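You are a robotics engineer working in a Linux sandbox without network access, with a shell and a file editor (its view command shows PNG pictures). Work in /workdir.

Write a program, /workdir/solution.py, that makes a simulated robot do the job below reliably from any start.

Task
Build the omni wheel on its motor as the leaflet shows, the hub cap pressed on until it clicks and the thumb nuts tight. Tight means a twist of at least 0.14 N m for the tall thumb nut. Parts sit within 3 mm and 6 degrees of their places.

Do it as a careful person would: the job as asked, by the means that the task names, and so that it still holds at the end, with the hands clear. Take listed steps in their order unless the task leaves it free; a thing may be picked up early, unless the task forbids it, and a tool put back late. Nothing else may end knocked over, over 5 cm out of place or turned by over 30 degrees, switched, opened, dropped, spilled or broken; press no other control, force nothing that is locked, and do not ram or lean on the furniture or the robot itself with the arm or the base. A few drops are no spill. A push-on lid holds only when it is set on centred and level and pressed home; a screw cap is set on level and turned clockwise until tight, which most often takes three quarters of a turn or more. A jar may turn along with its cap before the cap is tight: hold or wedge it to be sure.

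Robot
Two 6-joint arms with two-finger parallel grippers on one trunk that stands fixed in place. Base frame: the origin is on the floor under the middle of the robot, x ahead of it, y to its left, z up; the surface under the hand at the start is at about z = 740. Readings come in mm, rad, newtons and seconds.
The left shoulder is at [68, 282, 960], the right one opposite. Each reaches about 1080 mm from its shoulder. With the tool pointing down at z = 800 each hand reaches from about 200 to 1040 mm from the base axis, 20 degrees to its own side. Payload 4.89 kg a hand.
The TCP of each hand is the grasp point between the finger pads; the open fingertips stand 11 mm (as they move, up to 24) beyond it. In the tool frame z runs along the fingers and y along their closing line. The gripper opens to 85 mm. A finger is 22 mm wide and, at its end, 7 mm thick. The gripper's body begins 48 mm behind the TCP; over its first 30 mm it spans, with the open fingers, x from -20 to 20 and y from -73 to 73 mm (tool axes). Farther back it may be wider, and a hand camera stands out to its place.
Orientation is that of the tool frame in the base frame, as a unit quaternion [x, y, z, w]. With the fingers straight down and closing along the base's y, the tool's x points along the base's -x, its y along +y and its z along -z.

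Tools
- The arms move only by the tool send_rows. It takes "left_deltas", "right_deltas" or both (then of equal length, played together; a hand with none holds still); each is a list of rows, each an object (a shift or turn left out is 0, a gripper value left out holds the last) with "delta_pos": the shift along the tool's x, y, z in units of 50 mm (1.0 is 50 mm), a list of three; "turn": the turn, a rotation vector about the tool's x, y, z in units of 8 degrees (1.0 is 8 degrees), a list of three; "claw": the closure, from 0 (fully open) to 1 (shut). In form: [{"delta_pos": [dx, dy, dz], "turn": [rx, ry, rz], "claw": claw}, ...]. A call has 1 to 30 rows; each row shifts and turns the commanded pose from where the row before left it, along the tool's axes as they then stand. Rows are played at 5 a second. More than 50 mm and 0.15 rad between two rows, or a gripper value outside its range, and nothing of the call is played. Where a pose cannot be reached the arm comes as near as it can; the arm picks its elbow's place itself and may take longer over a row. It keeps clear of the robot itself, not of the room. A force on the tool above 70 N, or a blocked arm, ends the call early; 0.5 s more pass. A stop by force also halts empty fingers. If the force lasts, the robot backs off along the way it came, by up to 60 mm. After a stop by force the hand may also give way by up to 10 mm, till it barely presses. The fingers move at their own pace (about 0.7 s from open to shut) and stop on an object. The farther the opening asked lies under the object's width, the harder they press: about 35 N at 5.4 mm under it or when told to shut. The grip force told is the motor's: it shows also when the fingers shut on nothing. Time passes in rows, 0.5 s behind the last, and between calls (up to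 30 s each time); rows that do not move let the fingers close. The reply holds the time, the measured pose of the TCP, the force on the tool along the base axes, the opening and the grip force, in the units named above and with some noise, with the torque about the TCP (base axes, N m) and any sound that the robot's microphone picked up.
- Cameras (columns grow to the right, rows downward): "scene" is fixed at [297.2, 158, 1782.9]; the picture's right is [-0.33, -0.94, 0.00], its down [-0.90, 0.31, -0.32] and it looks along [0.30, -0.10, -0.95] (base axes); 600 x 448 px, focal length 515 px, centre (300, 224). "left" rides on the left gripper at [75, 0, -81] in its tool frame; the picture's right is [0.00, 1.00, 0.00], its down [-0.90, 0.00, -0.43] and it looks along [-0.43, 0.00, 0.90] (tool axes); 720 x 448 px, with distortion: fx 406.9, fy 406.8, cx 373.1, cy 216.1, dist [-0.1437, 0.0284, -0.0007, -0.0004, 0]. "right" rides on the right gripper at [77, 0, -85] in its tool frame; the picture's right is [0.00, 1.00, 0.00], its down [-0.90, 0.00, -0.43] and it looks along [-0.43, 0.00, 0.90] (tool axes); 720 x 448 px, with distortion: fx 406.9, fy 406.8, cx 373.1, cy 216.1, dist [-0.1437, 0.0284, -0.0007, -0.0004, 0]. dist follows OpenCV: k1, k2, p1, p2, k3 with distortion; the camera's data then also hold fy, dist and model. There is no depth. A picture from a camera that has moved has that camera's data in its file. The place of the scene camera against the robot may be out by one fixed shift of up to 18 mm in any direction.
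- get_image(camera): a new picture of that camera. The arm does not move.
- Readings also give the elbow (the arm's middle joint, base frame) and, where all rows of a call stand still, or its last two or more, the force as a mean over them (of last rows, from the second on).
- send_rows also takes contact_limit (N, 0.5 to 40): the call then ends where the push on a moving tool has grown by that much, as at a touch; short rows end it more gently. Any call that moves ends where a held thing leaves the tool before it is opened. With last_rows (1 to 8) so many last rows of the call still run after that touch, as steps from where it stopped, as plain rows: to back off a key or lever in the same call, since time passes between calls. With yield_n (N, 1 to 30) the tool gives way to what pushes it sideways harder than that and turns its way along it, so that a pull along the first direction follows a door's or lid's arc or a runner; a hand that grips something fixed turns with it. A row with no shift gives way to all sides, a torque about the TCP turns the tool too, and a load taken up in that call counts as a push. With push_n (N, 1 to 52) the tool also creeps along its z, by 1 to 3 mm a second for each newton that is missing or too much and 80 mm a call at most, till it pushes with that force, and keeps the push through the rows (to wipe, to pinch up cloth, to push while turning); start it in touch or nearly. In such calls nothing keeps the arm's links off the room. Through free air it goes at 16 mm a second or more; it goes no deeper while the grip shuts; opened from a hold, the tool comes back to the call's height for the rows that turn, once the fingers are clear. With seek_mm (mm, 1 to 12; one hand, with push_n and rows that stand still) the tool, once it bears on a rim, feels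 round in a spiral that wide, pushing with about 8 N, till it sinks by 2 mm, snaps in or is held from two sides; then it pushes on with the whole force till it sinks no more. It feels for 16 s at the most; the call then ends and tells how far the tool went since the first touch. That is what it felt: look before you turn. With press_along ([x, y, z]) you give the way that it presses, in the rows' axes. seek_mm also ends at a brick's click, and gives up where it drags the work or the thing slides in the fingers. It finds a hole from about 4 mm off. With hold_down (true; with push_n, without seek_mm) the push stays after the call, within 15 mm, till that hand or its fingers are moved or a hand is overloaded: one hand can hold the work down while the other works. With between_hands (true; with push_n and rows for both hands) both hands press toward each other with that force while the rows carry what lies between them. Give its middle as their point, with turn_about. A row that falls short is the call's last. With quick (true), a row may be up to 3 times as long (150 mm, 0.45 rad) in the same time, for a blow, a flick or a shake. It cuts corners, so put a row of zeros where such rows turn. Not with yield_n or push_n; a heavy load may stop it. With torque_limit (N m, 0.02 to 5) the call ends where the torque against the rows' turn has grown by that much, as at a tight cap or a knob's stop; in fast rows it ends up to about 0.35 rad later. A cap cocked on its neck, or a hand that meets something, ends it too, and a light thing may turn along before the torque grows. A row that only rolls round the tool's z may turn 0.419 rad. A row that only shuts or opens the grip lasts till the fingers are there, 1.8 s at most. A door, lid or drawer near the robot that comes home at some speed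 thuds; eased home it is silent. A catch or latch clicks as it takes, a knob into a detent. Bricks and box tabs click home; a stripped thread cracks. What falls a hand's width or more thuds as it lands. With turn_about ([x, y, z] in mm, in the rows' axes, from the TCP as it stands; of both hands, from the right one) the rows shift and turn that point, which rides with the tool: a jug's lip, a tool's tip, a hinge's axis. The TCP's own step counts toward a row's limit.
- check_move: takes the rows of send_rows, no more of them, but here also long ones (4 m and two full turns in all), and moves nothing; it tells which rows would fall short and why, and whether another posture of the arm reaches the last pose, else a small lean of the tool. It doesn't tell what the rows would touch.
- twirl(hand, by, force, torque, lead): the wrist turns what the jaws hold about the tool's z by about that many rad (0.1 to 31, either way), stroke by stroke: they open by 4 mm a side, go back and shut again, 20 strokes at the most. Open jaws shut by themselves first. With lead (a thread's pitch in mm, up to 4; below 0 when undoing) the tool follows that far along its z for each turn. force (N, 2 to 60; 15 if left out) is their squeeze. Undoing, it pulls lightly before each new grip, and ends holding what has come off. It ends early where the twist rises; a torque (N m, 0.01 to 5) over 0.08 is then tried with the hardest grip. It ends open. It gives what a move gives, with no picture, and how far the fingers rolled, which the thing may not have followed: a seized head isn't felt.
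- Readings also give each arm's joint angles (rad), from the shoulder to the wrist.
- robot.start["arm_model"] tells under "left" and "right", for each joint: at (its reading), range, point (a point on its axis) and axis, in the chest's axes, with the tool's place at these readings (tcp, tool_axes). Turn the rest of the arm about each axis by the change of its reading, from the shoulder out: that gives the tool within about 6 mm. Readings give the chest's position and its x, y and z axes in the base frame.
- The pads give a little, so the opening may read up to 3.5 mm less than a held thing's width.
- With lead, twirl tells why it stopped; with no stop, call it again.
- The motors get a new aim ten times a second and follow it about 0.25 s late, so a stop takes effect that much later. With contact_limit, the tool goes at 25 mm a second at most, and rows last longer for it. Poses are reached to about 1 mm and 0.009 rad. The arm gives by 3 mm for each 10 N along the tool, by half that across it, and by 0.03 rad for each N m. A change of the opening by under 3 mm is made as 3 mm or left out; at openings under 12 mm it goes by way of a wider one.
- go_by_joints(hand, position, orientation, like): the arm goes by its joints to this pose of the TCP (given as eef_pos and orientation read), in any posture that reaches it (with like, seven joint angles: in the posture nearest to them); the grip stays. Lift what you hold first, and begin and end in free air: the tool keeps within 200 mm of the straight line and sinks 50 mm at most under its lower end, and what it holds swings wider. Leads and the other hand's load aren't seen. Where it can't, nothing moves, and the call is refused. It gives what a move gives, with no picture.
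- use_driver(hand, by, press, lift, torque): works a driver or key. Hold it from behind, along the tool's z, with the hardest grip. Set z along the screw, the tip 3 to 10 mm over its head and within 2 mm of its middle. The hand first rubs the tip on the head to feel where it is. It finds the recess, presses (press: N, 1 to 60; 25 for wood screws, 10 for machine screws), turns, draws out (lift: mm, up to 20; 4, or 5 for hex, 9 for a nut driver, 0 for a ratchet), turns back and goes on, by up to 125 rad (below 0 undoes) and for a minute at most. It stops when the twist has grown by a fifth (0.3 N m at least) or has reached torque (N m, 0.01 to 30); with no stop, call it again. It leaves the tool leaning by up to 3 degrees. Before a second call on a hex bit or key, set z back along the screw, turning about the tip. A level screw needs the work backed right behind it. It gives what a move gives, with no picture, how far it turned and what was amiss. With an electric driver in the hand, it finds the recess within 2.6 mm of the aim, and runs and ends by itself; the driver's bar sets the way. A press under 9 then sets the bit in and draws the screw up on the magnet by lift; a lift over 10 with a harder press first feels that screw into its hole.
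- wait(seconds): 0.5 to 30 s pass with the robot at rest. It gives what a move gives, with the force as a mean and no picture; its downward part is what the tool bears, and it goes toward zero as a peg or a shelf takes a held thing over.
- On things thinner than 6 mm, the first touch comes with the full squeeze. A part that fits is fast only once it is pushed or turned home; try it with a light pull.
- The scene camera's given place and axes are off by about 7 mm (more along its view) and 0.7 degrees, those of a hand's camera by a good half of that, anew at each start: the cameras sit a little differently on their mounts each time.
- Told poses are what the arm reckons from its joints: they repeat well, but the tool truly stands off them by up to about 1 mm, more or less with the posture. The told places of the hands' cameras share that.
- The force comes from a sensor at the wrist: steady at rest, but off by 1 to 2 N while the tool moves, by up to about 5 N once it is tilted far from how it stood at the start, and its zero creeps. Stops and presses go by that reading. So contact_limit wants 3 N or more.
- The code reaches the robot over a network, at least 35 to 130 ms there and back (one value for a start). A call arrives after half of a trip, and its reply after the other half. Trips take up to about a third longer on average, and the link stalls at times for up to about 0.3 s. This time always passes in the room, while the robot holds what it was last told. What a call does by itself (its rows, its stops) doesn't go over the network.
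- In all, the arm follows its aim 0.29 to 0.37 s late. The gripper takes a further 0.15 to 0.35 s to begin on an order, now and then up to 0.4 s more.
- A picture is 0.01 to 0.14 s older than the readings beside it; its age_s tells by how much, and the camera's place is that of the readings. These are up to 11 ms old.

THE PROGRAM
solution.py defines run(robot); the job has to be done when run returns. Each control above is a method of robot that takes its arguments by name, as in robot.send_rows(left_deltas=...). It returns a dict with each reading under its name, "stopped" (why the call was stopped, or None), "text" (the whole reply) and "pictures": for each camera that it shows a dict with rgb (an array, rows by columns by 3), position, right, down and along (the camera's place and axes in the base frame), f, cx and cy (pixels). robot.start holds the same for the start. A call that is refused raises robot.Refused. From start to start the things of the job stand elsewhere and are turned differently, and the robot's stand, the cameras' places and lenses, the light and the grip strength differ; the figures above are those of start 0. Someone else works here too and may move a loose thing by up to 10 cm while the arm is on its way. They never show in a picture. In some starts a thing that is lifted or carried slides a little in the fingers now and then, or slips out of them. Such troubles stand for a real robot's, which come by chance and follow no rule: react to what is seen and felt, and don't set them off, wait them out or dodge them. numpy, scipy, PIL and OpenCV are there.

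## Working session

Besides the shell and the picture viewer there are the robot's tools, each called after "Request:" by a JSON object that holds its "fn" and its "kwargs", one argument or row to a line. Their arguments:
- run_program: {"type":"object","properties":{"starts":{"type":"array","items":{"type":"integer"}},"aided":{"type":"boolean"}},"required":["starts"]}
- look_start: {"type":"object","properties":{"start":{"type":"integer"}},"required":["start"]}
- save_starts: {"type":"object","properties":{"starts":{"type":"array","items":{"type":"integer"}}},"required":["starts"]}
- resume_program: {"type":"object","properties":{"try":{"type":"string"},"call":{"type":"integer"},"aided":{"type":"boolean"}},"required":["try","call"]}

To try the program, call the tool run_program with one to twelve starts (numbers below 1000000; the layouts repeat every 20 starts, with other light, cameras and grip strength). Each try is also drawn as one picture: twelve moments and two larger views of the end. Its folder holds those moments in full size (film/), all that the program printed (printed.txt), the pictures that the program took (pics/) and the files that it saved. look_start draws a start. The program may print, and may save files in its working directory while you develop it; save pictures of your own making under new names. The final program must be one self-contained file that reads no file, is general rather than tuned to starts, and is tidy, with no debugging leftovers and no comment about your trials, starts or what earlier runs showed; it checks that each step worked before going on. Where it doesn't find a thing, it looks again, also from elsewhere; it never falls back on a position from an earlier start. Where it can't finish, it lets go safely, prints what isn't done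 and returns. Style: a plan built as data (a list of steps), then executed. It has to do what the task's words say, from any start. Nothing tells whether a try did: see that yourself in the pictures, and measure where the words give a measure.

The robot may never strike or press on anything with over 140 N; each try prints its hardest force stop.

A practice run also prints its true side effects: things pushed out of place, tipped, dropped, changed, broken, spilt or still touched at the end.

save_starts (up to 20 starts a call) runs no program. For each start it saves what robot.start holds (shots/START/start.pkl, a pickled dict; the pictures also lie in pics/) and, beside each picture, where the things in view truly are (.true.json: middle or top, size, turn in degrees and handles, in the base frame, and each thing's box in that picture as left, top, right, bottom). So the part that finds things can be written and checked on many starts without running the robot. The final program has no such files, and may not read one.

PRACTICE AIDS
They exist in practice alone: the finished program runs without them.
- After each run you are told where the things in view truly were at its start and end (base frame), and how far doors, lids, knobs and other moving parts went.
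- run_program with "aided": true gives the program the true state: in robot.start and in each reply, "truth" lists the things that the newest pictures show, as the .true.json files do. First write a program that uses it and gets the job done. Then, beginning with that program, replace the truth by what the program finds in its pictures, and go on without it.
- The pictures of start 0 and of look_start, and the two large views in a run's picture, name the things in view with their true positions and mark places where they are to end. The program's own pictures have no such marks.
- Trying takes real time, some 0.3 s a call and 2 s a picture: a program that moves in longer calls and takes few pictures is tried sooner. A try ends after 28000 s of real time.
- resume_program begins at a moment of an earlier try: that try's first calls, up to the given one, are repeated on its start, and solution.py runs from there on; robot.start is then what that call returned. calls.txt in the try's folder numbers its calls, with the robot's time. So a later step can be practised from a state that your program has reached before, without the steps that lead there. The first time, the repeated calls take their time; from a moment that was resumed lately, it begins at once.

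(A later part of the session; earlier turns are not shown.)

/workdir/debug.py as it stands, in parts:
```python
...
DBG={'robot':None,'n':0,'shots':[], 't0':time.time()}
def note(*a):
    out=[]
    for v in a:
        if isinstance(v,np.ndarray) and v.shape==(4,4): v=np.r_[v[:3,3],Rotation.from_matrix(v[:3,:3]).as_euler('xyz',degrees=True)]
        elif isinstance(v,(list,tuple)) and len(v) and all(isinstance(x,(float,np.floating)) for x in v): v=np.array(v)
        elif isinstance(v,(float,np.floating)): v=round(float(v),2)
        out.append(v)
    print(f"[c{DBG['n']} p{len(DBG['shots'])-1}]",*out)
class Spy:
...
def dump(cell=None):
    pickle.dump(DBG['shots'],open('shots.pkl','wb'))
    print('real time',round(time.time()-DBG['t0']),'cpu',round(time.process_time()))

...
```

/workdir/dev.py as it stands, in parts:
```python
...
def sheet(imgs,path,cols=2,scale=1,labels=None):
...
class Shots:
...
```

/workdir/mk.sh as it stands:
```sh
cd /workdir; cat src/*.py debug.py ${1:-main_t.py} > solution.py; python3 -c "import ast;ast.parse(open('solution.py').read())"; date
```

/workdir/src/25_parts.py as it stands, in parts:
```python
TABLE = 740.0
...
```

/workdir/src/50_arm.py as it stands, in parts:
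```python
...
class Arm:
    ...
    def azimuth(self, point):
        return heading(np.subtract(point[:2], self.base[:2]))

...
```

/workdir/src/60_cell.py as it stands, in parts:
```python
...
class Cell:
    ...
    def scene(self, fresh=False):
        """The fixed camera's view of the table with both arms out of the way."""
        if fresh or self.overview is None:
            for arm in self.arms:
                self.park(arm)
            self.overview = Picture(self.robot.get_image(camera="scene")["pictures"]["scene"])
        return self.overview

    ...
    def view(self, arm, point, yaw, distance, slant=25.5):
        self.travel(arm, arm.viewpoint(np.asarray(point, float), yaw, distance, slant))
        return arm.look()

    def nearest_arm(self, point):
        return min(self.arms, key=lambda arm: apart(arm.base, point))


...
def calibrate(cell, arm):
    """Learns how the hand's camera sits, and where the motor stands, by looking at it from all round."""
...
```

View /workdir/tmp/a.png

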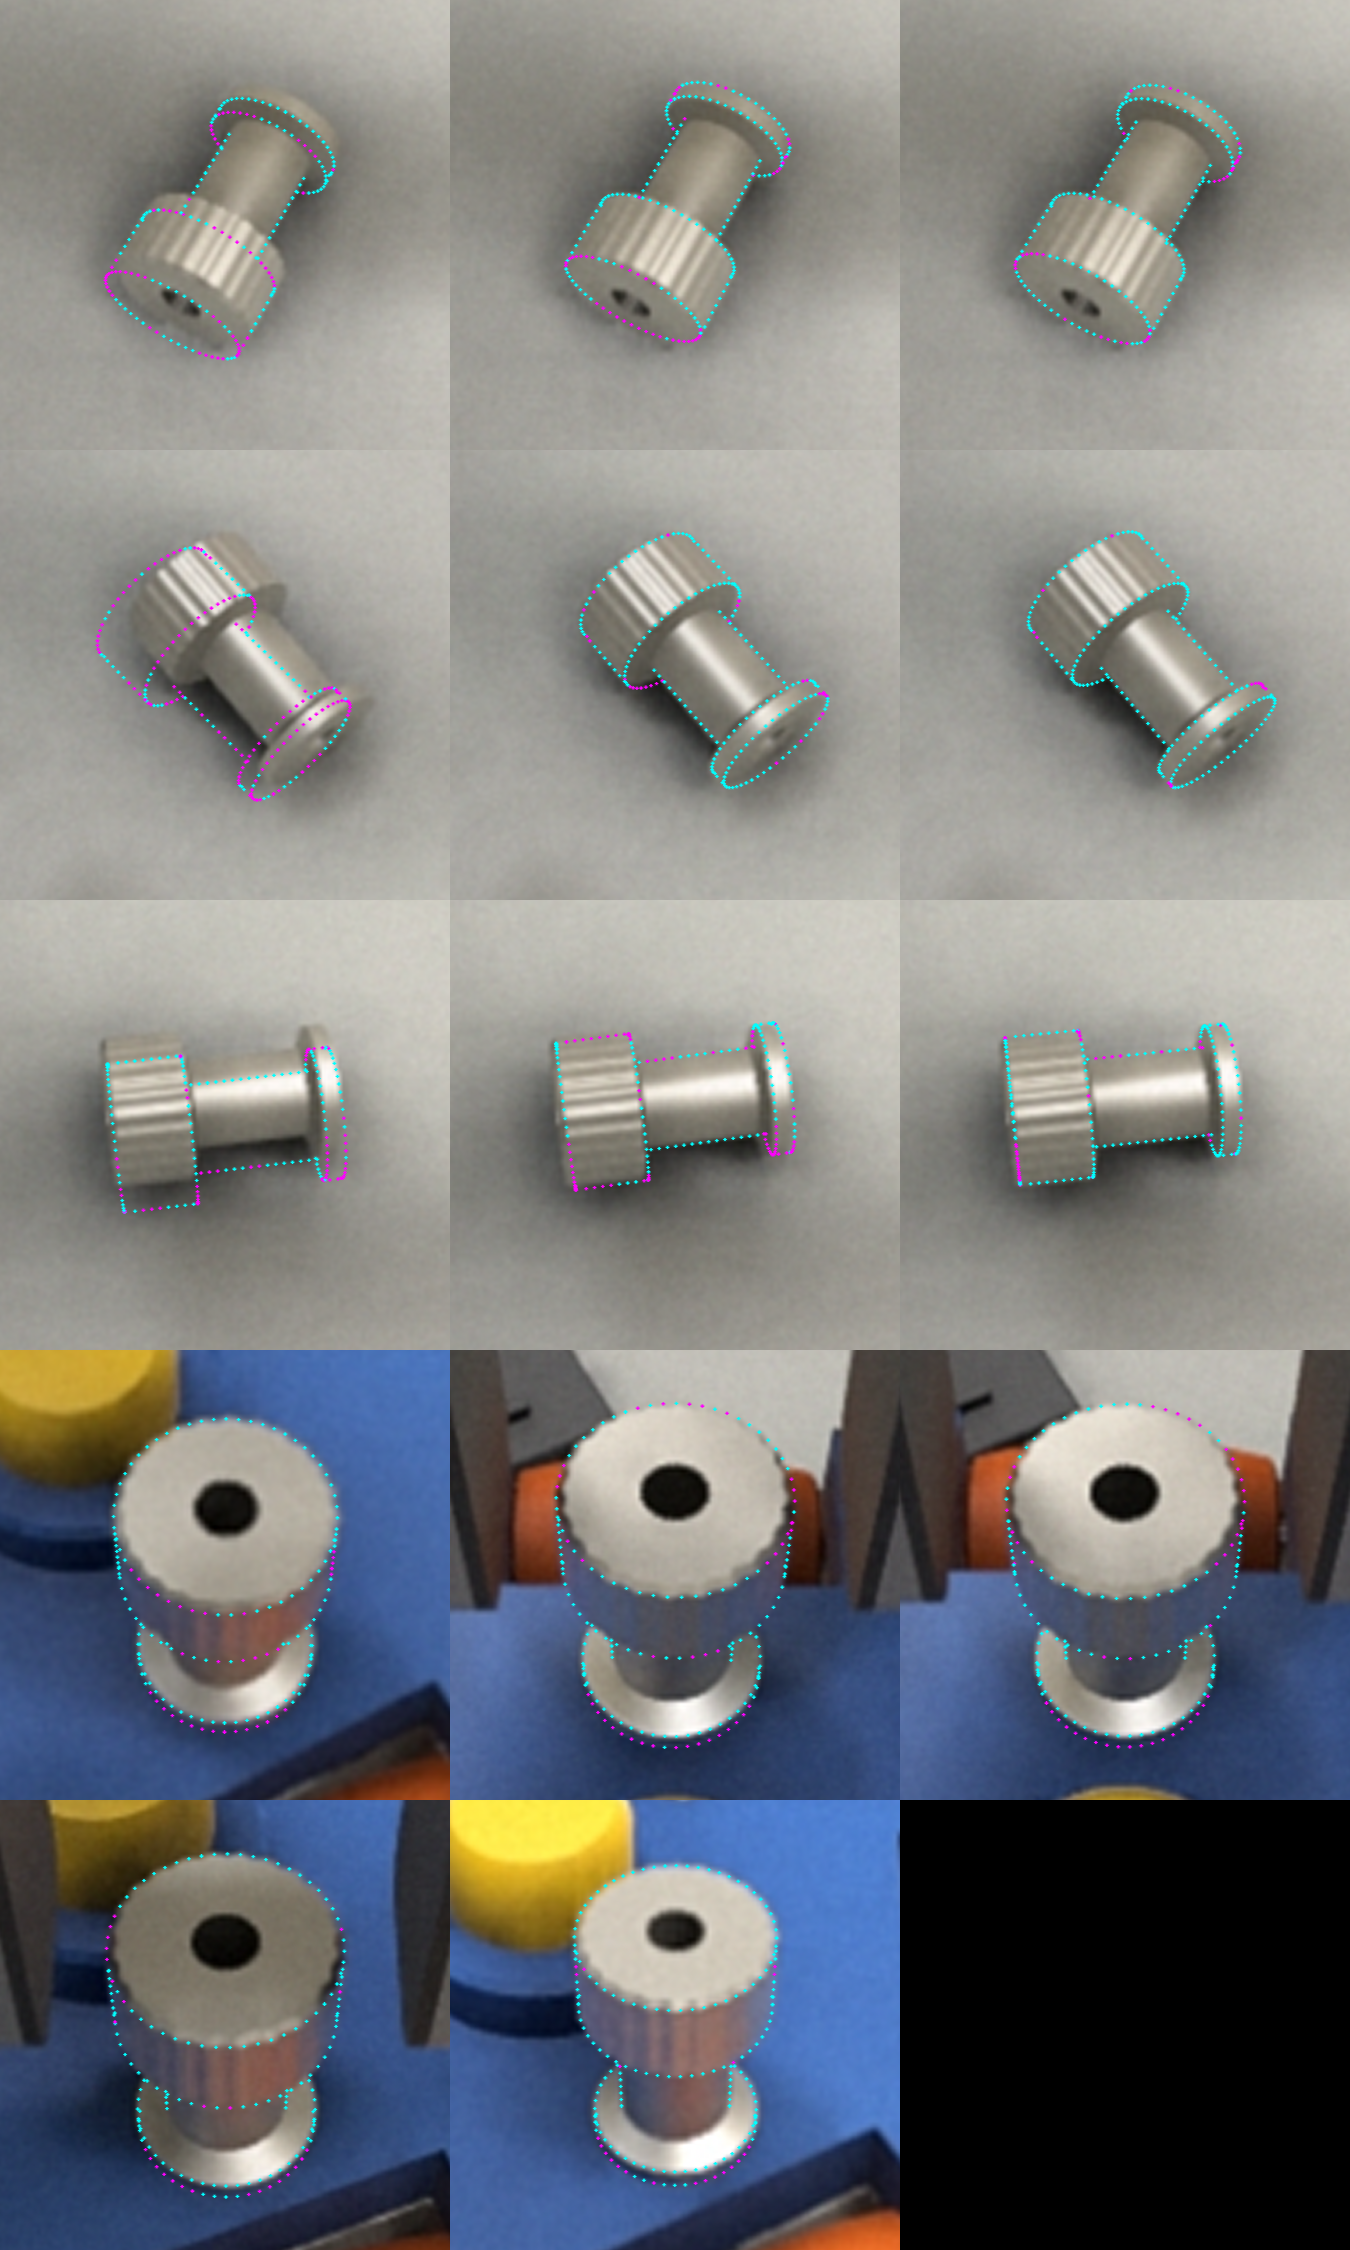

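```bash
cd /workdir && cat > main_d.py <<'E'
def run(robot):
    spy=Spy(robot); cell = Cell(spy); TR={}; META=[]
    g0=robot.get_image
    class R2:
        start=robot.start; Refused=robot.Refused
        def __getattr__(s,n):
            f=getattr(robot,n)
            def g(**k):
                r=f(**k)
                tr=r.get('truth') or []
                if isinstance(tr,dict): tr=tr.get('things',[])
                for t in tr: TR[(t['name'],tuple(t['centre']))]=t
                return r
            return g
    spy.r=R2()
    try:
        cell.scene()
        for arm in cell.arms: calibrate(cell, arm)
        arm=cell.arms[1]
        for p in ((430,60),(430,-280),(730,-280),(730,60)):
            cell.view(arm,(*p,TABLE),0,380,20); META.append(('survey',len(DBG['shots'])-1))
        nuts=[t for t in TR.values() if 'nut' in t['name']]
        note([(t['name'],t['centre']) for t in TR.values() if 'roller' not in t['name'] or 'rack' in t['name']])
        for t in nuts[:4]:
            p=np.array(t['centre'],float)+[5,-6,0]
            a=cell.nearest_arm(p)
            cell.view(a,p,a.azimuth(p),210,25.5 if p[0]<800 else 35); META.append(('nut',len(DBG['shots'])-1,t))
    except Exception: print(traceback.format_exc())
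    pickle.dump((list(TR.values()),META),open('meta.pkl','wb'))
    dump()
E
sh mk.sh main_d.py
```

```text
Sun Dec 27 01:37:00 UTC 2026
```

Request:
{"fn": "run_program", "kwargs": {
  "starts": [1,2,3,4,5,6,7,8,9,10],
  "aided": true
}}

```text
start 1: the program ran to its end; ended at 65 s after 32 calls; force stops 0; side effects: none; picture: runs/011_start1/film.png
truly, at the start (base frame, mm): wheel disc middle [727.0, 335.0, 753.0], turned -90.0 degrees; wheel disc middle [718.0, 128.0, 758.0], turned 84.0 degrees; wheel disc middle [724.0, -49.0, 750.0], turned -90.0 degrees; wheel roller middle [481.0, 405.0, 758.0], turned 109.0 degrees; wheel roller middle [499.0, 351.0, 758.0], turned 109.0 degrees; wheel roller middle [517.0, 297.0, 758.0], turned 109.0 degrees; wheel roller middle [560.0, 432.0, 758.0], turned 109.0 degrees; wheel roller middle [578.0, 378.0, 758.0], turned 109.0 degrees; wheel roller middle [597.0, 324.0, 758.0], turned 109.0 degrees; wheel roller middle [512.0, -17.0, 758.0], turned 95.0 degrees; wheel roller middle [517.0, -74.0, 758.0], turned 95.0 degrees; wheel roller middle [522.0, -131.0, 758.0], turned 95.0 degrees; wheel roller middle [596.0, -10.0, 758.0], turned 95.0 degrees; wheel roller middle [601.0, -67.0, 758.0], turned 95.0 degrees; wheel roller middle [606.0, -123.0, 758.0], turned 95.0 degrees; hub cap middle [525.0, -285.0, 747.0], turned 21.0 degrees
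truly, at the end (base frame, mm): wheel disc middle [727.0, 335.0, 753.0], turned -90.0 degrees; wheel disc middle [718.0, 128.0, 758.0], turned 84.0 degrees; wheel disc middle [724.0, -49.0, 750.0], turned -90.0 degrees; wheel roller middle [481.0, 405.0, 758.0], turned 109.0 degrees; wheel roller middle [499.0, 351.0, 758.0], turned 109.0 degrees; wheel roller middle [517.0, 297.0, 758.0], turned 109.0 degrees; wheel roller middle [560.0, 432.0, 758.0], turned 109.0 degrees; wheel roller middle [578.0, 378.0, 758.0], turned 109.0 degrees; wheel roller middle [597.0, 324.0, 758.0], turned 109.0 degrees; wheel roller middle [512.0, -17.0, 758.0], turned 95.0 degrees; wheel roller middle [517.0, -74.0, 758.0], turned 95.0 degrees; wheel roller middle [522.0, -131.0, 758.0], turned 95.0 degrees; wheel roller middle [596.0, -10.0, 758.0], turned 95.0 degrees; wheel roller middle [601.0, -67.0, 758.0], turned 95.0 degrees; wheel roller middle [606.0, -123.0, 758.0], turned 95.0 degrees; hub cap middle [525.0, -285.0, 747.0], turned 21.0 degrees
[c13 p5] left mount [ 1.14 -1.06  5.17  0.13 -0.2   0.4 ] motor [556.97 141.24 740.08   0.     0.    -0.05] rotor [556.95 141.24 740.08   0.    -0.    -0.36] bias [0.65 0.29 0.  ] [0.97 0.86 0.8  0.85 0.95]
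[c24 p10] right mount [-3.34 -1.35  6.91  0.17  0.19  0.06] motor [555.74 139.47 739.82   0.     0.     0.16] rotor [555.73 139.46 739.82   0.    -0.     0.15] bias [ 0.33 -0.56  0.  ] [0.97 0.98 0.81 0.97 0.93]
[c32 p14] [('wheel disc', [727.0, 335.0, 753.0]), ('wheel disc', [718.0, 128.0, 758.0]), ('wheel disc', [724.0, -49.0, 750.0]), ('hub cap', [525.0, -285.0, 747.0])]
real time 94 cpu 7

start 2: the program ran to its end; ended at 70 s after 32 calls; force stops 0; side effects: none; picture: runs/011_start2/film.png
truly, at the start (base frame, mm): wheel disc middle [716.0, 354.0, 753.0], turned -61.0 degrees; wheel disc middle [739.0, 70.0, 758.0], turned -85.0 degrees; wheel disc middle [732.0, -129.0, 750.0], turned -87.0 degrees; wheel roller middle [495.0, 356.0, 758.0], turned 55.0 degrees; wheel roller middle [462.0, 309.0, 758.0], turned 55.0 degrees; wheel roller middle [429.0, 263.0, 758.0], turned 55.0 degrees; wheel roller middle [564.0, 307.0, 758.0], turned 55.0 degrees; wheel roller middle [531.0, 261.0, 758.0], turned 55.0 degrees; wheel roller middle [498.0, 214.0, 758.0], turned 55.0 degrees; wheel roller middle [512.0, -68.0, 758.0], turned 93.0 degrees; wheel roller middle [515.0, -125.0, 758.0], turned 93.0 degrees; wheel roller middle [519.0, -182.0, 758.0], turned 93.0 degrees; wheel roller middle [596.0, -64.0, 758.0], turned 93.0 degrees; wheel roller middle [599.0, -120.0, 758.0], turned 93.0 degrees; wheel roller middle [602.0, -177.0, 758.0], turned 93.0 degrees; hub cap middle [760.0, -303.0, 747.0], turned 75.0 degrees
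truly, at the end (base frame, mm): wheel disc middle [716.0, 354.0, 753.0], turned -61.0 degrees; wheel disc middle [739.0, 70.0, 758.0], turned -85.0 degrees; wheel disc middle [732.0, -129.0, 750.0], turned -87.0 degrees; wheel roller middle [495.0, 356.0, 758.0], turned 55.0 degrees; wheel roller middle [462.0, 309.0, 758.0], turned 55.0 degrees; wheel roller middle [429.0, 263.0, 758.0], turned 55.0 degrees; wheel roller middle [564.0, 307.0, 758.0], turned 55.0 degrees; wheel roller middle [531.0, 261.0, 758.0], turned 55.0 degrees; wheel roller middle [498.0, 214.0, 758.0], turned 55.0 degrees; wheel roller middle [512.0, -68.0, 758.0], turned 93.0 degrees; wheel roller middle [515.0, -125.0, 758.0], turned 93.0 degrees; wheel roller middle [519.0, -182.0, 758.0], turned 93.0 degrees; wheel roller middle [596.0, -64.0, 758.0], turned 93.0 degrees; wheel roller middle [599.0, -120.0, 758.0], turned 93.0 degrees; wheel roller middle [602.0, -177.0, 758.0], turned 93.0 degrees; hub cap middle [760.0, -303.0, 747.0], turned 75.0 degrees
[c13 p5] left mount [-0.84  1.86  1.9   0.05 -0.32  0.17] motor [554.74  90.55 739.93   0.     0.     0.06] rotor [554.75  90.55 739.93   0.     0.     0.09] bias [-0.05  0.54  0.  ] [0.96 0.96 0.86 0.95 0.95]
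[c24 p10] right mount [-2.6  -0.25  2.99 -0.68  0.21 -0.05] motor [555.5   90.03 739.9    0.     0.    -0.17] rotor [555.5   90.03 739.9    0.     0.    -0.1 ] bias [ 0.42 -0.07  0.  ] [0.95 0.97 0.77 0.97 0.93]
[c32 p14] [('wheel disc', [716.0, 354.0, 753.0]), ('wheel disc', [739.0, 70.0, 758.0]), ('wheel disc', [732.0, -129.0, 750.0]), ('hub cap', [760.0, -303.0, 747.0])]
real time 85 cpu 7

start 3: the program ran to its end; ended at 65 s after 32 calls; force stops 0; side effects: none; picture: runs/011_start3/film.png
truly, at the start (base frame, mm): wheel disc middle [722.0, 371.0, 753.0], turned -98.0 degrees; wheel disc middle [725.0, 180.0, 758.0], turned -79.0 degrees; wheel disc middle [784.0, -217.0, 750.0], turned -2.0 degrees; wheel roller middle [411.0, 388.0, 758.0], turned 122.0 degrees; wheel roller middle [441.0, 340.0, 758.0], turned 122.0 degrees; wheel roller middle [472.0, 292.0, 758.0], turned 122.0 degrees; wheel roller middle [482.0, 433.0, 758.0], turned 122.0 degrees; wheel roller middle [512.0, 385.0, 758.0], turned 122.0 degrees; wheel roller middle [543.0, 337.0, 758.0], turned 122.0 degrees; wheel roller middle [557.0, 22.0, 758.0], turned 77.0 degrees; wheel roller middle [544.0, -34.0, 758.0], turned 77.0 degrees; wheel roller middle [531.0, -89.0, 758.0], turned 77.0 degrees; wheel roller middle [639.0, 3.0, 758.0], turned 77.0 degrees; wheel roller middle [626.0, -53.0, 758.0], turned 77.0 degrees; wheel roller middle [613.0, -108.0, 758.0], turned 77.0 degrees; hub cap middle [371.0, -16.0, 747.0], turned -168.0 degrees
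truly, at the end (base frame, mm): wheel disc middle [722.0, 371.0, 753.0], turned -98.0 degrees; wheel disc middle [725.0, 180.0, 758.0], turned -79.0 degrees; wheel disc middle [784.0, -217.0, 750.0], turned -2.0 degrees; wheel roller middle [411.0, 388.0, 758.0], turned 122.0 degrees; wheel roller middle [441.0, 340.0, 758.0], turned 122.0 degrees; wheel roller middle [472.0, 292.0, 758.0], turned 122.0 degrees; wheel roller middle [482.0, 433.0, 758.0], turned 122.0 degrees; wheel roller middle [512.0, 385.0, 758.0], turned 122.0 degrees; wheel roller middle [543.0, 337.0, 758.0], turned 122.0 degrees; wheel roller middle [557.0, 22.0, 758.0], turned 77.0 degrees; wheel roller middle [544.0, -34.0, 758.0], turned 77.0 degrees; wheel roller middle [531.0, -89.0, 758.0], turned 77.0 degrees; wheel roller middle [639.0, 3.0, 758.0], turned 77.0 degrees; wheel roller middle [626.0, -53.0, 758.0], turned 77.0 degrees; wheel roller middle [613.0, -108.0, 758.0], turned 77.0 degrees; hub cap middle [371.0, -16.0, 747.0], turned -168.0 degrees
[c13 p5] left mount [ 2.22  0.53 -0.78  0.03  0.2   0.02] motor [554.56 138.41 739.99   0.     0.     0.01] rotor [554.57 138.42 740.    -0.     0.     0.11] bias [-0.54 -0.32  0.  ] [0.95 0.94 0.8  0.96 0.94]
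[c24 p10] right mount [-2.2   0.83 -0.07  0.03  0.02 -0.49] motor [554.79 140.49 739.91   0.     0.     0.24] rotor [554.8  140.49 739.91  -0.     0.     0.28] bias [-0.55  0.56  0.  ] [0.99 0.97 0.82 0.95 0.93]
[c32 p14] [('wheel disc', [722.0, 371.0, 753.0]), ('wheel disc', [725.0, 180.0, 758.0]), ('wheel disc', [784.0, -217.0, 750.0]), ('hub cap', [371.0, -16.0, 747.0])]
real time 87 cpu 7

start 4: the program ran to its end; ended at 67 s after 32 calls; force stops 0; side effects: none; picture: runs/011_start4/film.png
truly, at the start (base frame, mm): wheel disc middle [772.0, 294.0, 753.0], turned -94.0 degrees; wheel disc middle [882.0, 15.0, 758.0], turned -94.0 degrees; wheel disc middle [845.0, -218.0, 750.0], turned -96.0 degrees; wheel roller middle [563.0, 314.0, 758.0], turned 63.0 degrees; wheel roller middle [537.0, 264.0, 758.0], turned 63.0 degrees; wheel roller middle [511.0, 213.0, 758.0], turned 63.0 degrees; wheel roller middle [638.0, 275.0, 758.0], turned 63.0 degrees; wheel roller middle [611.0, 225.0, 758.0], turned 63.0 degrees; wheel roller middle [585.0, 174.0, 758.0], turned 63.0 degrees; wheel roller middle [621.0, -73.0, 758.0], turned 73.0 degrees; wheel roller middle [604.0, -127.0, 758.0], turned 73.0 degrees; wheel roller middle [588.0, -182.0, 758.0], turned 73.0 degrees; wheel roller middle [701.0, -97.0, 758.0], turned 73.0 degrees; wheel roller middle [685.0, -152.0, 758.0], turned 73.0 degrees; wheel roller middle [668.0, -206.0, 758.0], turned 73.0 degrees; hub cap middle [475.0, -133.0, 747.0], turned 119.0 degrees
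truly, at the end (base frame, mm): wheel disc middle [772.0, 294.0, 753.0], turned -94.0 degrees; wheel disc middle [882.0, 15.0, 758.0], turned -94.0 degrees; wheel disc middle [845.0, -218.0, 750.0], turned -96.0 degrees; wheel roller middle [563.0, 314.0, 758.0], turned 63.0 degrees; wheel roller middle [537.0, 264.0, 758.0], turned 63.0 degrees; wheel roller middle [511.0, 213.0, 758.0], turned 63.0 degrees; wheel roller middle [638.0, 275.0, 758.0], turned 63.0 degrees; wheel roller middle [611.0, 225.0, 758.0], turned 63.0 degrees; wheel roller middle [585.0, 174.0, 758.0], turned 63.0 degrees; wheel roller middle [621.0, -73.0, 758.0], turned 73.0 degrees; wheel roller middle [604.0, -127.0, 758.0], turned 73.0 degrees; wheel roller middle [588.0, -182.0, 758.0], turned 73.0 degrees; wheel roller middle [701.0, -97.0, 758.0], turned 73.0 degrees; wheel roller middle [685.0, -152.0, 758.0], turned 73.0 degrees; wheel roller middle [668.0, -206.0, 758.0], turned 73.0 degrees; hub cap middle [475.0, -133.0, 747.0], turned 119.0 degrees
[c13 p5] left mount [-0.76  0.7  -4.53  0.07 -0.04  0.12] motor [704.87  40.35 740.08   0.     0.     0.28] rotor [704.88  40.35 740.08  -0.     0.     0.25] bias [0.01 0.67 0.  ] [0.92 0.93 0.84 0.93 0.94]
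[c24 p10] right mount [ 5.56  5.02 -6.35 -0.26  0.32 -0.03] motor [705.59  39.91 739.86   0.     0.     0.27] rotor [705.6   39.92 739.86  -0.     0.     0.21] bias [0.53 0.29 0.  ] [0.95 0.98 0.84 0.9  0.97]
[c32 p14] [('wheel disc', [772.0, 294.0, 753.0]), ('wheel disc', [882.0, 15.0, 758.0]), ('wheel disc', [845.0, -218.0, 750.0]), ('hub cap', [475.0, -133.0, 747.0])]
real time 92 cpu 7

start 5: the program ran to its end; ended at 69 s after 32 calls; force stops 0; side effects: none; picture: runs/011_start5/film.png
truly, at the start (base frame, mm): wheel disc middle [788.0, 260.0, 753.0], turned -87.0 degrees; wheel disc middle [781.0, 35.0, 758.0], turned -99.0 degrees; wheel disc middle [779.0, -146.0, 750.0], turned -90.0 degrees; wheel roller middle [480.0, 299.0, 758.0], turned 120.0 degrees; wheel roller middle [509.0, 250.0, 758.0], turned 120.0 degrees; wheel roller middle [537.0, 200.0, 758.0], turned 120.0 degrees; wheel roller middle [553.0, 341.0, 758.0], turned 120.0 degrees; wheel roller middle [581.0, 291.0, 758.0], turned 120.0 degrees; wheel roller middle [610.0, 242.0, 758.0], turned 120.0 degrees; wheel roller middle [561.0, -118.0, 758.0], turned 89.0 degrees; wheel roller middle [560.0, -175.0, 758.0], turned 89.0 degrees; wheel roller middle [559.0, -232.0, 758.0], turned 89.0 degrees; wheel roller middle [645.0, -120.0, 758.0], turned 89.0 degrees; wheel roller middle [644.0, -177.0, 758.0], turned 89.0 degrees; wheel roller middle [643.0, -234.0, 758.0], turned 89.0 degrees; hub cap middle [454.0, -224.0, 747.0], turned -96.0 degrees
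truly, at the end (base frame, mm): wheel disc middle [788.0, 260.0, 753.0], turned -87.0 degrees; wheel disc middle [781.0, 35.0, 758.0], turned -99.0 degrees; wheel disc middle [779.0, -146.0, 750.0], turned -90.0 degrees; wheel roller middle [480.0, 299.0, 758.0], turned 120.0 degrees; wheel roller middle [509.0, 250.0, 758.0], turned 120.0 degrees; wheel roller middle [537.0, 200.0, 758.0], turned 120.0 degrees; wheel roller middle [553.0, 341.0, 758.0], turned 120.0 degrees; wheel roller middle [581.0, 291.0, 758.0], turned 120.0 degrees; wheel roller middle [610.0, 242.0, 758.0], turned 120.0 degrees; wheel roller middle [561.0, -118.0, 758.0], turned 89.0 degrees; wheel roller middle [560.0, -175.0, 758.0], turned 89.0 degrees; wheel roller middle [559.0, -232.0, 758.0], turned 89.0 degrees; wheel roller middle [645.0, -120.0, 758.0], turned 89.0 degrees; wheel roller middle [644.0, -177.0, 758.0], turned 89.0 degrees; wheel roller middle [643.0, -234.0, 758.0], turned 89.0 degrees; hub cap middle [454.0, -224.0, 747.0], turned -96.0 degrees
[c13 p5] left mount [ 1.2   1.03  4.95  0.03  0.06 -0.38] motor [605.26  40.4  740.11   0.     0.     0.17] rotor [605.26  40.4  740.11  -0.    -0.     0.15] bias [-0.07  0.99  0.  ] [0.95 0.9  0.83 0.95 0.91]
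[c24 p10] right mount [-0.4   4.45 -0.94  0.21  0.75 -0.09] motor [605.76  40.31 739.9    0.     0.     0.3 ] rotor [605.75  40.32 739.9   -0.    -0.     0.28] bias [0.62 0.19 0.  ] [0.96 0.98 0.84 0.96 0.97]
[c32 p14] [('wheel disc', [788.0, 260.0, 753.0]), ('wheel disc', [781.0, 35.0, 758.0]), ('wheel disc', [779.0, -146.0, 750.0]), ('hub cap', [454.0, -224.0, 747.0])]
real time 85 cpu 7

start 6: the program ran to its end; ended at 67 s after 32 calls; force stops 0; side effects: none; picture: runs/011_start6/film.png
truly, at the start (base frame, mm): wheel disc middle [784.0, 341.0, 753.0], turned -89.0 degrees; wheel disc middle [837.0, 112.0, 758.0], turned -90.0 degrees; wheel disc middle [840.0, -61.0, 750.0], turned -82.0 degrees; wheel roller middle [528.0, 345.0, 758.0], turned 62.0 degrees; wheel roller middle [501.0, 295.0, 758.0], turned 62.0 degrees; wheel roller middle [474.0, 245.0, 758.0], turned 62.0 degrees; wheel roller middle [602.0, 306.0, 758.0], turned 62.0 degrees; wheel roller middle [575.0, 256.0, 758.0], turned 62.0 degrees; wheel roller middle [548.0, 205.0, 758.0], turned 62.0 degrees; wheel roller middle [623.0, -69.0, 758.0], turned 91.0 degrees; wheel roller middle [624.0, -126.0, 758.0], turned 91.0 degrees; wheel roller middle [625.0, -183.0, 758.0], turned 91.0 degrees; wheel roller middle [707.0, -67.0, 758.0], turned 91.0 degrees; wheel roller middle [708.0, -124.0, 758.0], turned 91.0 degrees; wheel roller middle [709.0, -181.0, 758.0], turned 91.0 degrees; hub cap middle [497.0, -198.0, 747.0], turned 162.0 degrees
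truly, at the end (base frame, mm): wheel disc middle [784.0, 341.0, 753.0], turned -89.0 degrees; wheel disc middle [837.0, 112.0, 758.0], turned -90.0 degrees; wheel disc middle [840.0, -61.0, 750.0], turned -82.0 degrees; wheel roller middle [528.0, 345.0, 758.0], turned 62.0 degrees; wheel roller middle [501.0, 295.0, 758.0], turned 62.0 degrees; wheel roller middle [474.0, 245.0, 758.0], turned 62.0 degrees; wheel roller middle [602.0, 306.0, 758.0], turned 62.0 degrees; wheel roller middle [575.0, 256.0, 758.0], turned 62.0 degrees; wheel roller middle [548.0, 205.0, 758.0], turned 62.0 degrees; wheel roller middle [623.0, -69.0, 758.0], turned 91.0 degrees; wheel roller middle [624.0, -126.0, 758.0], turned 91.0 degrees; wheel roller middle [625.0, -183.0, 758.0], turned 91.0 degrees; wheel roller middle [707.0, -67.0, 758.0], turned 91.0 degrees; wheel roller middle [708.0, -124.0, 758.0], turned 91.0 degrees; wheel roller middle [709.0, -181.0, 758.0], turned 91.0 degrees; hub cap middle [497.0, -198.0, 747.0], turned 162.0 degrees
[c13 p5] left mount [-1.05  4.22 -0.72 -0.03  0.18 -0.48] motor [654.43  89.88 739.92   0.     0.     0.17] rotor [654.44  89.88 739.92   0.     0.     0.12] bias [-0.74 -0.28  0.  ] [0.96 0.98 0.87 0.95 0.92]
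[c24 p10] right mount [ 3.38 -4.53  2.56  0.14  0.01  0.23] motor [654.66  90.89 739.95   0.     0.     0.03] rotor [654.67  90.89 739.95   0.     0.     0.03] bias [-0.45  0.76  0.  ] [0.97 0.96 0.91 0.95 0.95]
[c32 p14] [('wheel disc', [784.0, 341.0, 753.0]), ('wheel disc', [837.0, 112.0, 758.0]), ('wheel disc', [840.0, -61.0, 750.0]), ('hub cap', [497.0, -198.0, 747.0])]
real time 92 cpu 7

start 7: the program ran to its end; ended at 68 s after 32 calls; force stops 0; side effects: none; picture: runs/011_start7/film.png
truly, at the start (base frame, mm): wheel disc middle [740.0, 313.0, 753.0], turned 110.0 degrees; wheel disc middle [786.0, 58.0, 758.0], turned -90.0 degrees; wheel disc middle [751.0, -172.0, 750.0], turned -103.0 degrees; wheel roller middle [445.0, 309.0, 758.0], turned 84.0 degrees; wheel roller middle [439.0, 252.0, 758.0], turned 84.0 degrees; wheel roller middle [433.0, 196.0, 758.0], turned 84.0 degrees; wheel roller middle [529.0, 300.0, 758.0], turned 84.0 degrees; wheel roller middle [522.0, 243.0, 758.0], turned 84.0 degrees; wheel roller middle [516.0, 187.0, 758.0], turned 84.0 degrees; wheel roller middle [509.0, -68.0, 758.0], turned 93.0 degrees; wheel roller middle [512.0, -125.0, 758.0], turned 93.0 degrees; wheel roller middle [515.0, -182.0, 758.0], turned 93.0 degrees; wheel roller middle [593.0, -64.0, 758.0], turned 93.0 degrees; wheel roller middle [596.0, -121.0, 758.0], turned 93.0 degrees; wheel roller middle [599.0, -178.0, 758.0], turned 93.0 degrees; hub cap middle [561.0, -376.0, 747.0], turned -87.0 degrees
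truly, at the end (base frame, mm): wheel disc middle [740.0, 313.0, 753.0], turned 110.0 degrees; wheel disc middle [786.0, 58.0, 758.0], turned -90.0 degrees; wheel disc middle [751.0, -172.0, 750.0], turned -103.0 degrees; wheel roller middle [445.0, 309.0, 758.0], turned 84.0 degrees; wheel roller middle [439.0, 252.0, 758.0], turned 84.0 degrees; wheel roller middle [433.0, 196.0, 758.0], turned 84.0 degrees; wheel roller middle [529.0, 300.0, 758.0], turned 84.0 degrees; wheel roller middle [522.0, 243.0, 758.0], turned 84.0 degrees; wheel roller middle [516.0, 187.0, 758.0], turned 84.0 degrees; wheel roller middle [509.0, -68.0, 758.0], turned 93.0 degrees; wheel roller middle [512.0, -125.0, 758.0], turned 93.0 degrees; wheel roller middle [515.0, -182.0, 758.0], turned 93.0 degrees; wheel roller middle [593.0, -64.0, 758.0], turned 93.0 degrees; wheel roller middle [596.0, -121.0, 758.0], turned 93.0 degrees; wheel roller middle [599.0, -178.0, 758.0], turned 93.0 degrees; hub cap middle [561.0, -376.0, 747.0], turned -87.0 degrees
[c13 p5] left mount [-0.35  1.32 -1.97 -0.24 -0.   -0.32] motor [604.51  40.6  739.99   0.     0.     0.14] rotor [604.53  40.6  739.99   0.     0.01   0.13] bias [-0.05  0.69  0.  ] [0.98 0.92 0.84 0.95 0.97]
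[c24 p10] right mount [-1.25 -0.48 -1.85 -0.62 -0.19 -0.01] motor [605.27  39.74 739.87   0.     0.    -0.16] rotor [605.3   39.74 739.87   0.     0.01  -0.14] bias [0.61 0.11 0.  ] [0.96 0.91 0.79 0.97 0.95]
[c32 p14] [('wheel disc', [740.0, 313.0, 753.0]), ('wheel disc', [786.0, 58.0, 758.0]), ('wheel disc', [751.0, -172.0, 750.0]), ('hub cap', [561.0, -376.0, 747.0])]
real time 87 cpu 7

start 8: the program ran to its end; ended at 67 s after 32 calls; force stops 0; side effects: none; picture: runs/011_start8/film.png
truly, at the start (base frame, mm): wheel disc middle [661.0, 218.0, 753.0], turned -155.0 degrees; wheel disc middle [738.0, -19.0, 758.0], turned -97.0 degrees; wheel disc middle [737.0, -220.0, 750.0], turned -83.0 degrees; wheel roller middle [369.0, 207.0, 758.0], turned 120.0 degrees; wheel roller middle [398.0, 158.0, 758.0], turned 120.0 degrees; wheel roller middle [427.0, 108.0, 758.0], turned 120.0 degrees; wheel roller middle [442.0, 249.0, 758.0], turned 120.0 degrees; wheel roller middle [471.0, 200.0, 758.0], turned 120.0 degrees; wheel roller middle [499.0, 151.0, 758.0], turned 120.0 degrees; wheel roller middle [515.0, -192.0, 758.0], turned 83.0 degrees; wheel roller middle [508.0, -248.0, 758.0], turned 83.0 degrees; wheel roller middle [501.0, -305.0, 758.0], turned 83.0 degrees; wheel roller middle [598.0, -202.0, 758.0], turned 83.0 degrees; wheel roller middle [591.0, -258.0, 758.0], turned 83.0 degrees; wheel roller middle [585.0, -315.0, 758.0], turned 83.0 degrees; hub cap middle [312.0, -273.0, 747.0], turned 105.0 degrees
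truly, at the end (base frame, mm): wheel disc middle [661.0, 218.0, 753.0], turned -155.0 degrees; wheel disc middle [738.0, -19.0, 758.0], turned -97.0 degrees; wheel disc middle [737.0, -220.0, 750.0], turned -83.0 degrees; wheel roller middle [369.0, 207.0, 758.0], turned 120.0 degrees; wheel roller middle [398.0, 158.0, 758.0], turned 120.0 degrees; wheel roller middle [427.0, 108.0, 758.0], turned 120.0 degrees; wheel roller middle [442.0, 249.0, 758.0], turned 120.0 degrees; wheel roller middle [471.0, 200.0, 758.0], turned 120.0 degrees; wheel roller middle [499.0, 151.0, 758.0], turned 120.0 degrees; wheel roller middle [515.0, -192.0, 758.0], turned 83.0 degrees; wheel roller middle [508.0, -248.0, 758.0], turned 83.0 degrees; wheel roller middle [501.0, -305.0, 758.0], turned 83.0 degrees; wheel roller middle [598.0, -202.0, 758.0], turned 83.0 degrees; wheel roller middle [591.0, -258.0, 758.0], turned 83.0 degrees; wheel roller middle [585.0, -315.0, 758.0], turned 83.0 degrees; tall thumb nut middle [726.0, -347.0, 750.0], turned -171.0 degrees
[c13 p5] left mount [-1.12  0.64  6.76  0.4   0.2   0.1 ] motor [555.31 -10.14 740.11   0.     0.    -0.13] rotor [555.3  -10.13 740.11  -0.    -0.    -0.05] bias [0.14 0.68 0.  ] [0.98 0.92 0.85 0.94 0.9 ]
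[c24 p10] right mount [-1.82  3.6   0.67  0.12 -0.13  0.07] motor [555.76 -10.23 739.91   0.     0.     0.18] rotor [555.76 -10.22 739.91  -0.    -0.     0.21] bias [ 0.52 -0.04  0.  ] [0.97 0.97 0.83 0.98 0.97]
[c32 p14] [('wheel disc', [661.0, 218.0, 753.0]), ('wheel disc', [738.0, -19.0, 758.0]), ('wheel disc', [737.0, -220.0, 750.0]), ('hub cap', [312.0, -273.0, 747.0])]
real time 86 cpu 7

start 9: the program ran to its end; ended at 68 s after 32 calls; force stops 0; side effects: none; picture: runs/011_start9/film.png
truly, at the start (base frame, mm): wheel disc middle [745.0, 302.0, 753.0], turned -83.0 degrees; wheel disc middle [768.0, 38.0, 758.0], turned -96.0 degrees; wheel disc middle [761.0, -136.0, 750.0], turned -88.0 degrees; wheel roller middle [491.0, 303.0, 758.0], turned 99.0 degrees; wheel roller middle [500.0, 246.0, 758.0], turned 99.0 degrees; wheel roller middle [509.0, 190.0, 758.0], turned 99.0 degrees; wheel roller middle [574.0, 316.0, 758.0], turned 99.0 degrees; wheel roller middle [583.0, 260.0, 758.0], turned 99.0 degrees; wheel roller middle [592.0, 203.0, 758.0], turned 99.0 degrees; wheel roller middle [557.0, -76.0, 758.0], turned 86.0 degrees; wheel roller middle [553.0, -133.0, 758.0], turned 86.0 degrees; wheel roller middle [548.0, -190.0, 758.0], turned 86.0 degrees; wheel roller middle [640.0, -82.0, 758.0], turned 86.0 degrees; wheel roller middle [636.0, -139.0, 758.0], turned 86.0 degrees; wheel roller middle [632.0, -196.0, 758.0], turned 86.0 degrees; hub cap middle [705.0, -244.0, 747.0], turned -129.0 degrees
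truly, at the end (base frame, mm): wheel disc middle [745.0, 302.0, 753.0], turned -83.0 degrees; wheel disc middle [768.0, 38.0, 758.0], turned -96.0 degrees; wheel disc middle [761.0, -136.0, 750.0], turned -88.0 degrees; wheel roller middle [491.0, 303.0, 758.0], turned 99.0 degrees; wheel roller middle [500.0, 246.0, 758.0], turned 99.0 degrees; wheel roller middle [509.0, 190.0, 758.0], turned 99.0 degrees; wheel roller middle [574.0, 316.0, 758.0], turned 99.0 degrees; wheel roller middle [583.0, 260.0, 758.0], turned 99.0 degrees; wheel roller middle [592.0, 203.0, 758.0], turned 99.0 degrees; wheel roller middle [557.0, -76.0, 758.0], turned 86.0 degrees; wheel roller middle [553.0, -133.0, 758.0], turned 86.0 degrees; wheel roller middle [548.0, -190.0, 758.0], turned 86.0 degrees; wheel roller middle [640.0, -82.0, 758.0], turned 86.0 degrees; wheel roller middle [636.0, -139.0, 758.0], turned 86.0 degrees; wheel roller middle [632.0, -196.0, 758.0], turned 86.0 degrees; hub cap middle [705.0, -244.0, 747.0], turned -129.0 degrees
[c13 p5] left mount [-0.29 -1.2  -0.54 -0.04 -0.14  0.21] motor [606.23  38.8  740.12   0.     0.    -0.07] rotor [606.24  38.81 740.12  -0.     0.    -0.02] bias [ 0.71 -0.01  0.  ] [0.93 0.84 0.79 0.86 0.9 ]
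[c24 p10] right mount [ 1.78 -0.81 -2.06 -0.17 -0.17 -0.28] motor [605.18  39.27 739.83   0.     0.     0.  ] rotor [605.19  39.26 739.83   0.     0.     0.02] bias [ 0.   -0.71  0.  ] [0.96 0.97 0.79 0.94 0.95]
[c32 p14] [('wheel disc', [745.0, 302.0, 753.0]), ('wheel disc', [768.0, 38.0, 758.0]), ('wheel disc', [761.0, -136.0, 750.0]), ('hub cap', [705.0, -244.0, 747.0])]
real time 90 cpu 7

start 10: the program ran to its end; ended at 69 s after 32 calls; force stops 0; side effects: none; picture: runs/011_start10/film.png
truly, at the start (base frame, mm): wheel disc middle [810.0, 487.0, 753.0], turned 96.0 degrees; wheel disc middle [832.0, 234.0, 758.0], turned -82.0 degrees; wheel disc middle [820.0, -36.0, 750.0], turned 173.0 degrees; wheel roller middle [570.0, 470.0, 758.0], turned 80.0 degrees; wheel roller middle [560.0, 414.0, 758.0], turned 80.0 degrees; wheel roller middle [550.0, 358.0, 758.0], turned 80.0 degrees; wheel roller middle [653.0, 455.0, 758.0], turned 80.0 degrees; wheel roller middle [643.0, 399.0, 758.0], turned 80.0 degrees; wheel roller middle [633.0, 343.0, 758.0], turned 80.0 degrees; wheel roller middle [505.0, 8.0, 758.0], turned 123.0 degrees; wheel roller middle [536.0, -40.0, 758.0], turned 123.0 degrees; wheel roller middle [566.0, -88.0, 758.0], turned 123.0 degrees; wheel roller middle [576.0, 54.0, 758.0], turned 123.0 degrees; wheel roller middle [607.0, 6.0, 758.0], turned 123.0 degrees; wheel roller middle [637.0, -42.0, 758.0], turned 123.0 degrees; hub cap middle [827.0, -207.0, 747.0], turned 139.0 degrees
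truly, at the end (base frame, mm): wheel disc middle [810.0, 487.0, 753.0], turned 96.0 degrees; wheel disc middle [832.0, 234.0, 758.0], turned -82.0 degrees; wheel disc middle [820.0, -36.0, 750.0], turned 173.0 degrees; wheel roller middle [570.0, 470.0, 758.0], turned 80.0 degrees; wheel roller middle [560.0, 414.0, 758.0], turned 80.0 degrees; wheel roller middle [550.0, 358.0, 758.0], turned 80.0 degrees; wheel roller middle [653.0, 455.0, 758.0], turned 80.0 degrees; wheel roller middle [643.0, 399.0, 758.0], turned 80.0 degrees; wheel roller middle [633.0, 343.0, 758.0], turned 80.0 degrees; wheel roller middle [505.0, 8.0, 758.0], turned 123.0 degrees; wheel roller middle [536.0, -40.0, 758.0], turned 123.0 degrees; wheel roller middle [566.0, -88.0, 758.0], turned 123.0 degrees; wheel roller middle [576.0, 54.0, 758.0], turned 123.0 degrees; wheel roller middle [607.0, 6.0, 758.0], turned 123.0 degrees; wheel roller middle [637.0, -42.0, 758.0], turned 123.0 degrees; hub cap middle [827.0, -207.0, 747.0], turned 139.0 degrees
[c13 p5] left mount [-2.3   0.98 12.83 -0.2   0.12 -0.22] motor [655.4  189.93 740.09   0.     0.     0.2 ] rotor [655.41 189.92 740.09   0.     0.     0.22] bias [ 0.34 -0.33  0.  ] [0.99 0.98 0.86 0.98 0.95]
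[c24 p10] right mount [ 6.18 -4.77 -9.84 -0.1  -0.    0.  ] motor [654.19 189.69 739.85   0.     0.    -0.02] rotor [654.21 189.68 739.85   0.     0.01  -0.02] bias [-0.27 -0.61  0.  ] [0.97 0.95 0.81 0.89 0.99]
[c32 p14] [('wheel disc', [810.0, 487.0, 753.0]), ('wheel disc', [832.0, 234.0, 758.0]), ('wheel disc', [820.0, -36.0, 750.0]), ('hub cap', [827.0, -207.0, 747.0])]
real time 92 cpu 7
```

```bash
cd /workdir && ls -la --time-style=full-iso runs/011_start*/printed.txt | awk '{print $7,$9}'; cat > t5.py <<'E'
exec(open('dev.py').read())
ims=[]
for s in (1,3,10):
    S=Shots(f'011_start{s}/'.rstrip('/')) if s!=1 else None
    if S is None:
        S=Shots.__new__(Shots); S.S=pickle.load(open('runs/011_start1/shots.pkl','rb'))
    ims+=[S[i].rgb[::-1,::-1] for i in (11,12,13,14)]
sheet(ims,'tmp/a.png',4,0.7)
E
python3 t5.py
```

```text
01:40:04.976510022 runs/011_start1/printed.txt
01:40:41.963412757 runs/011_start10/printed.txt
01:40:37.330182653 runs/011_start2/printed.txt
01:41:13.935931209 runs/011_start3/printed.txt
01:40:05.338173869 runs/011_start4/printed.txt
01:41:13.648042900 runs/011_start5/printed.txt
01:40:03.831555156 runs/011_start6/printed.txt
01:40:35.706175321 runs/011_start7/printed.txt
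01:40:38.676624029 runs/011_start8/printed.txt
01:40:01.994173709 runs/011_start9/printed.txt
```

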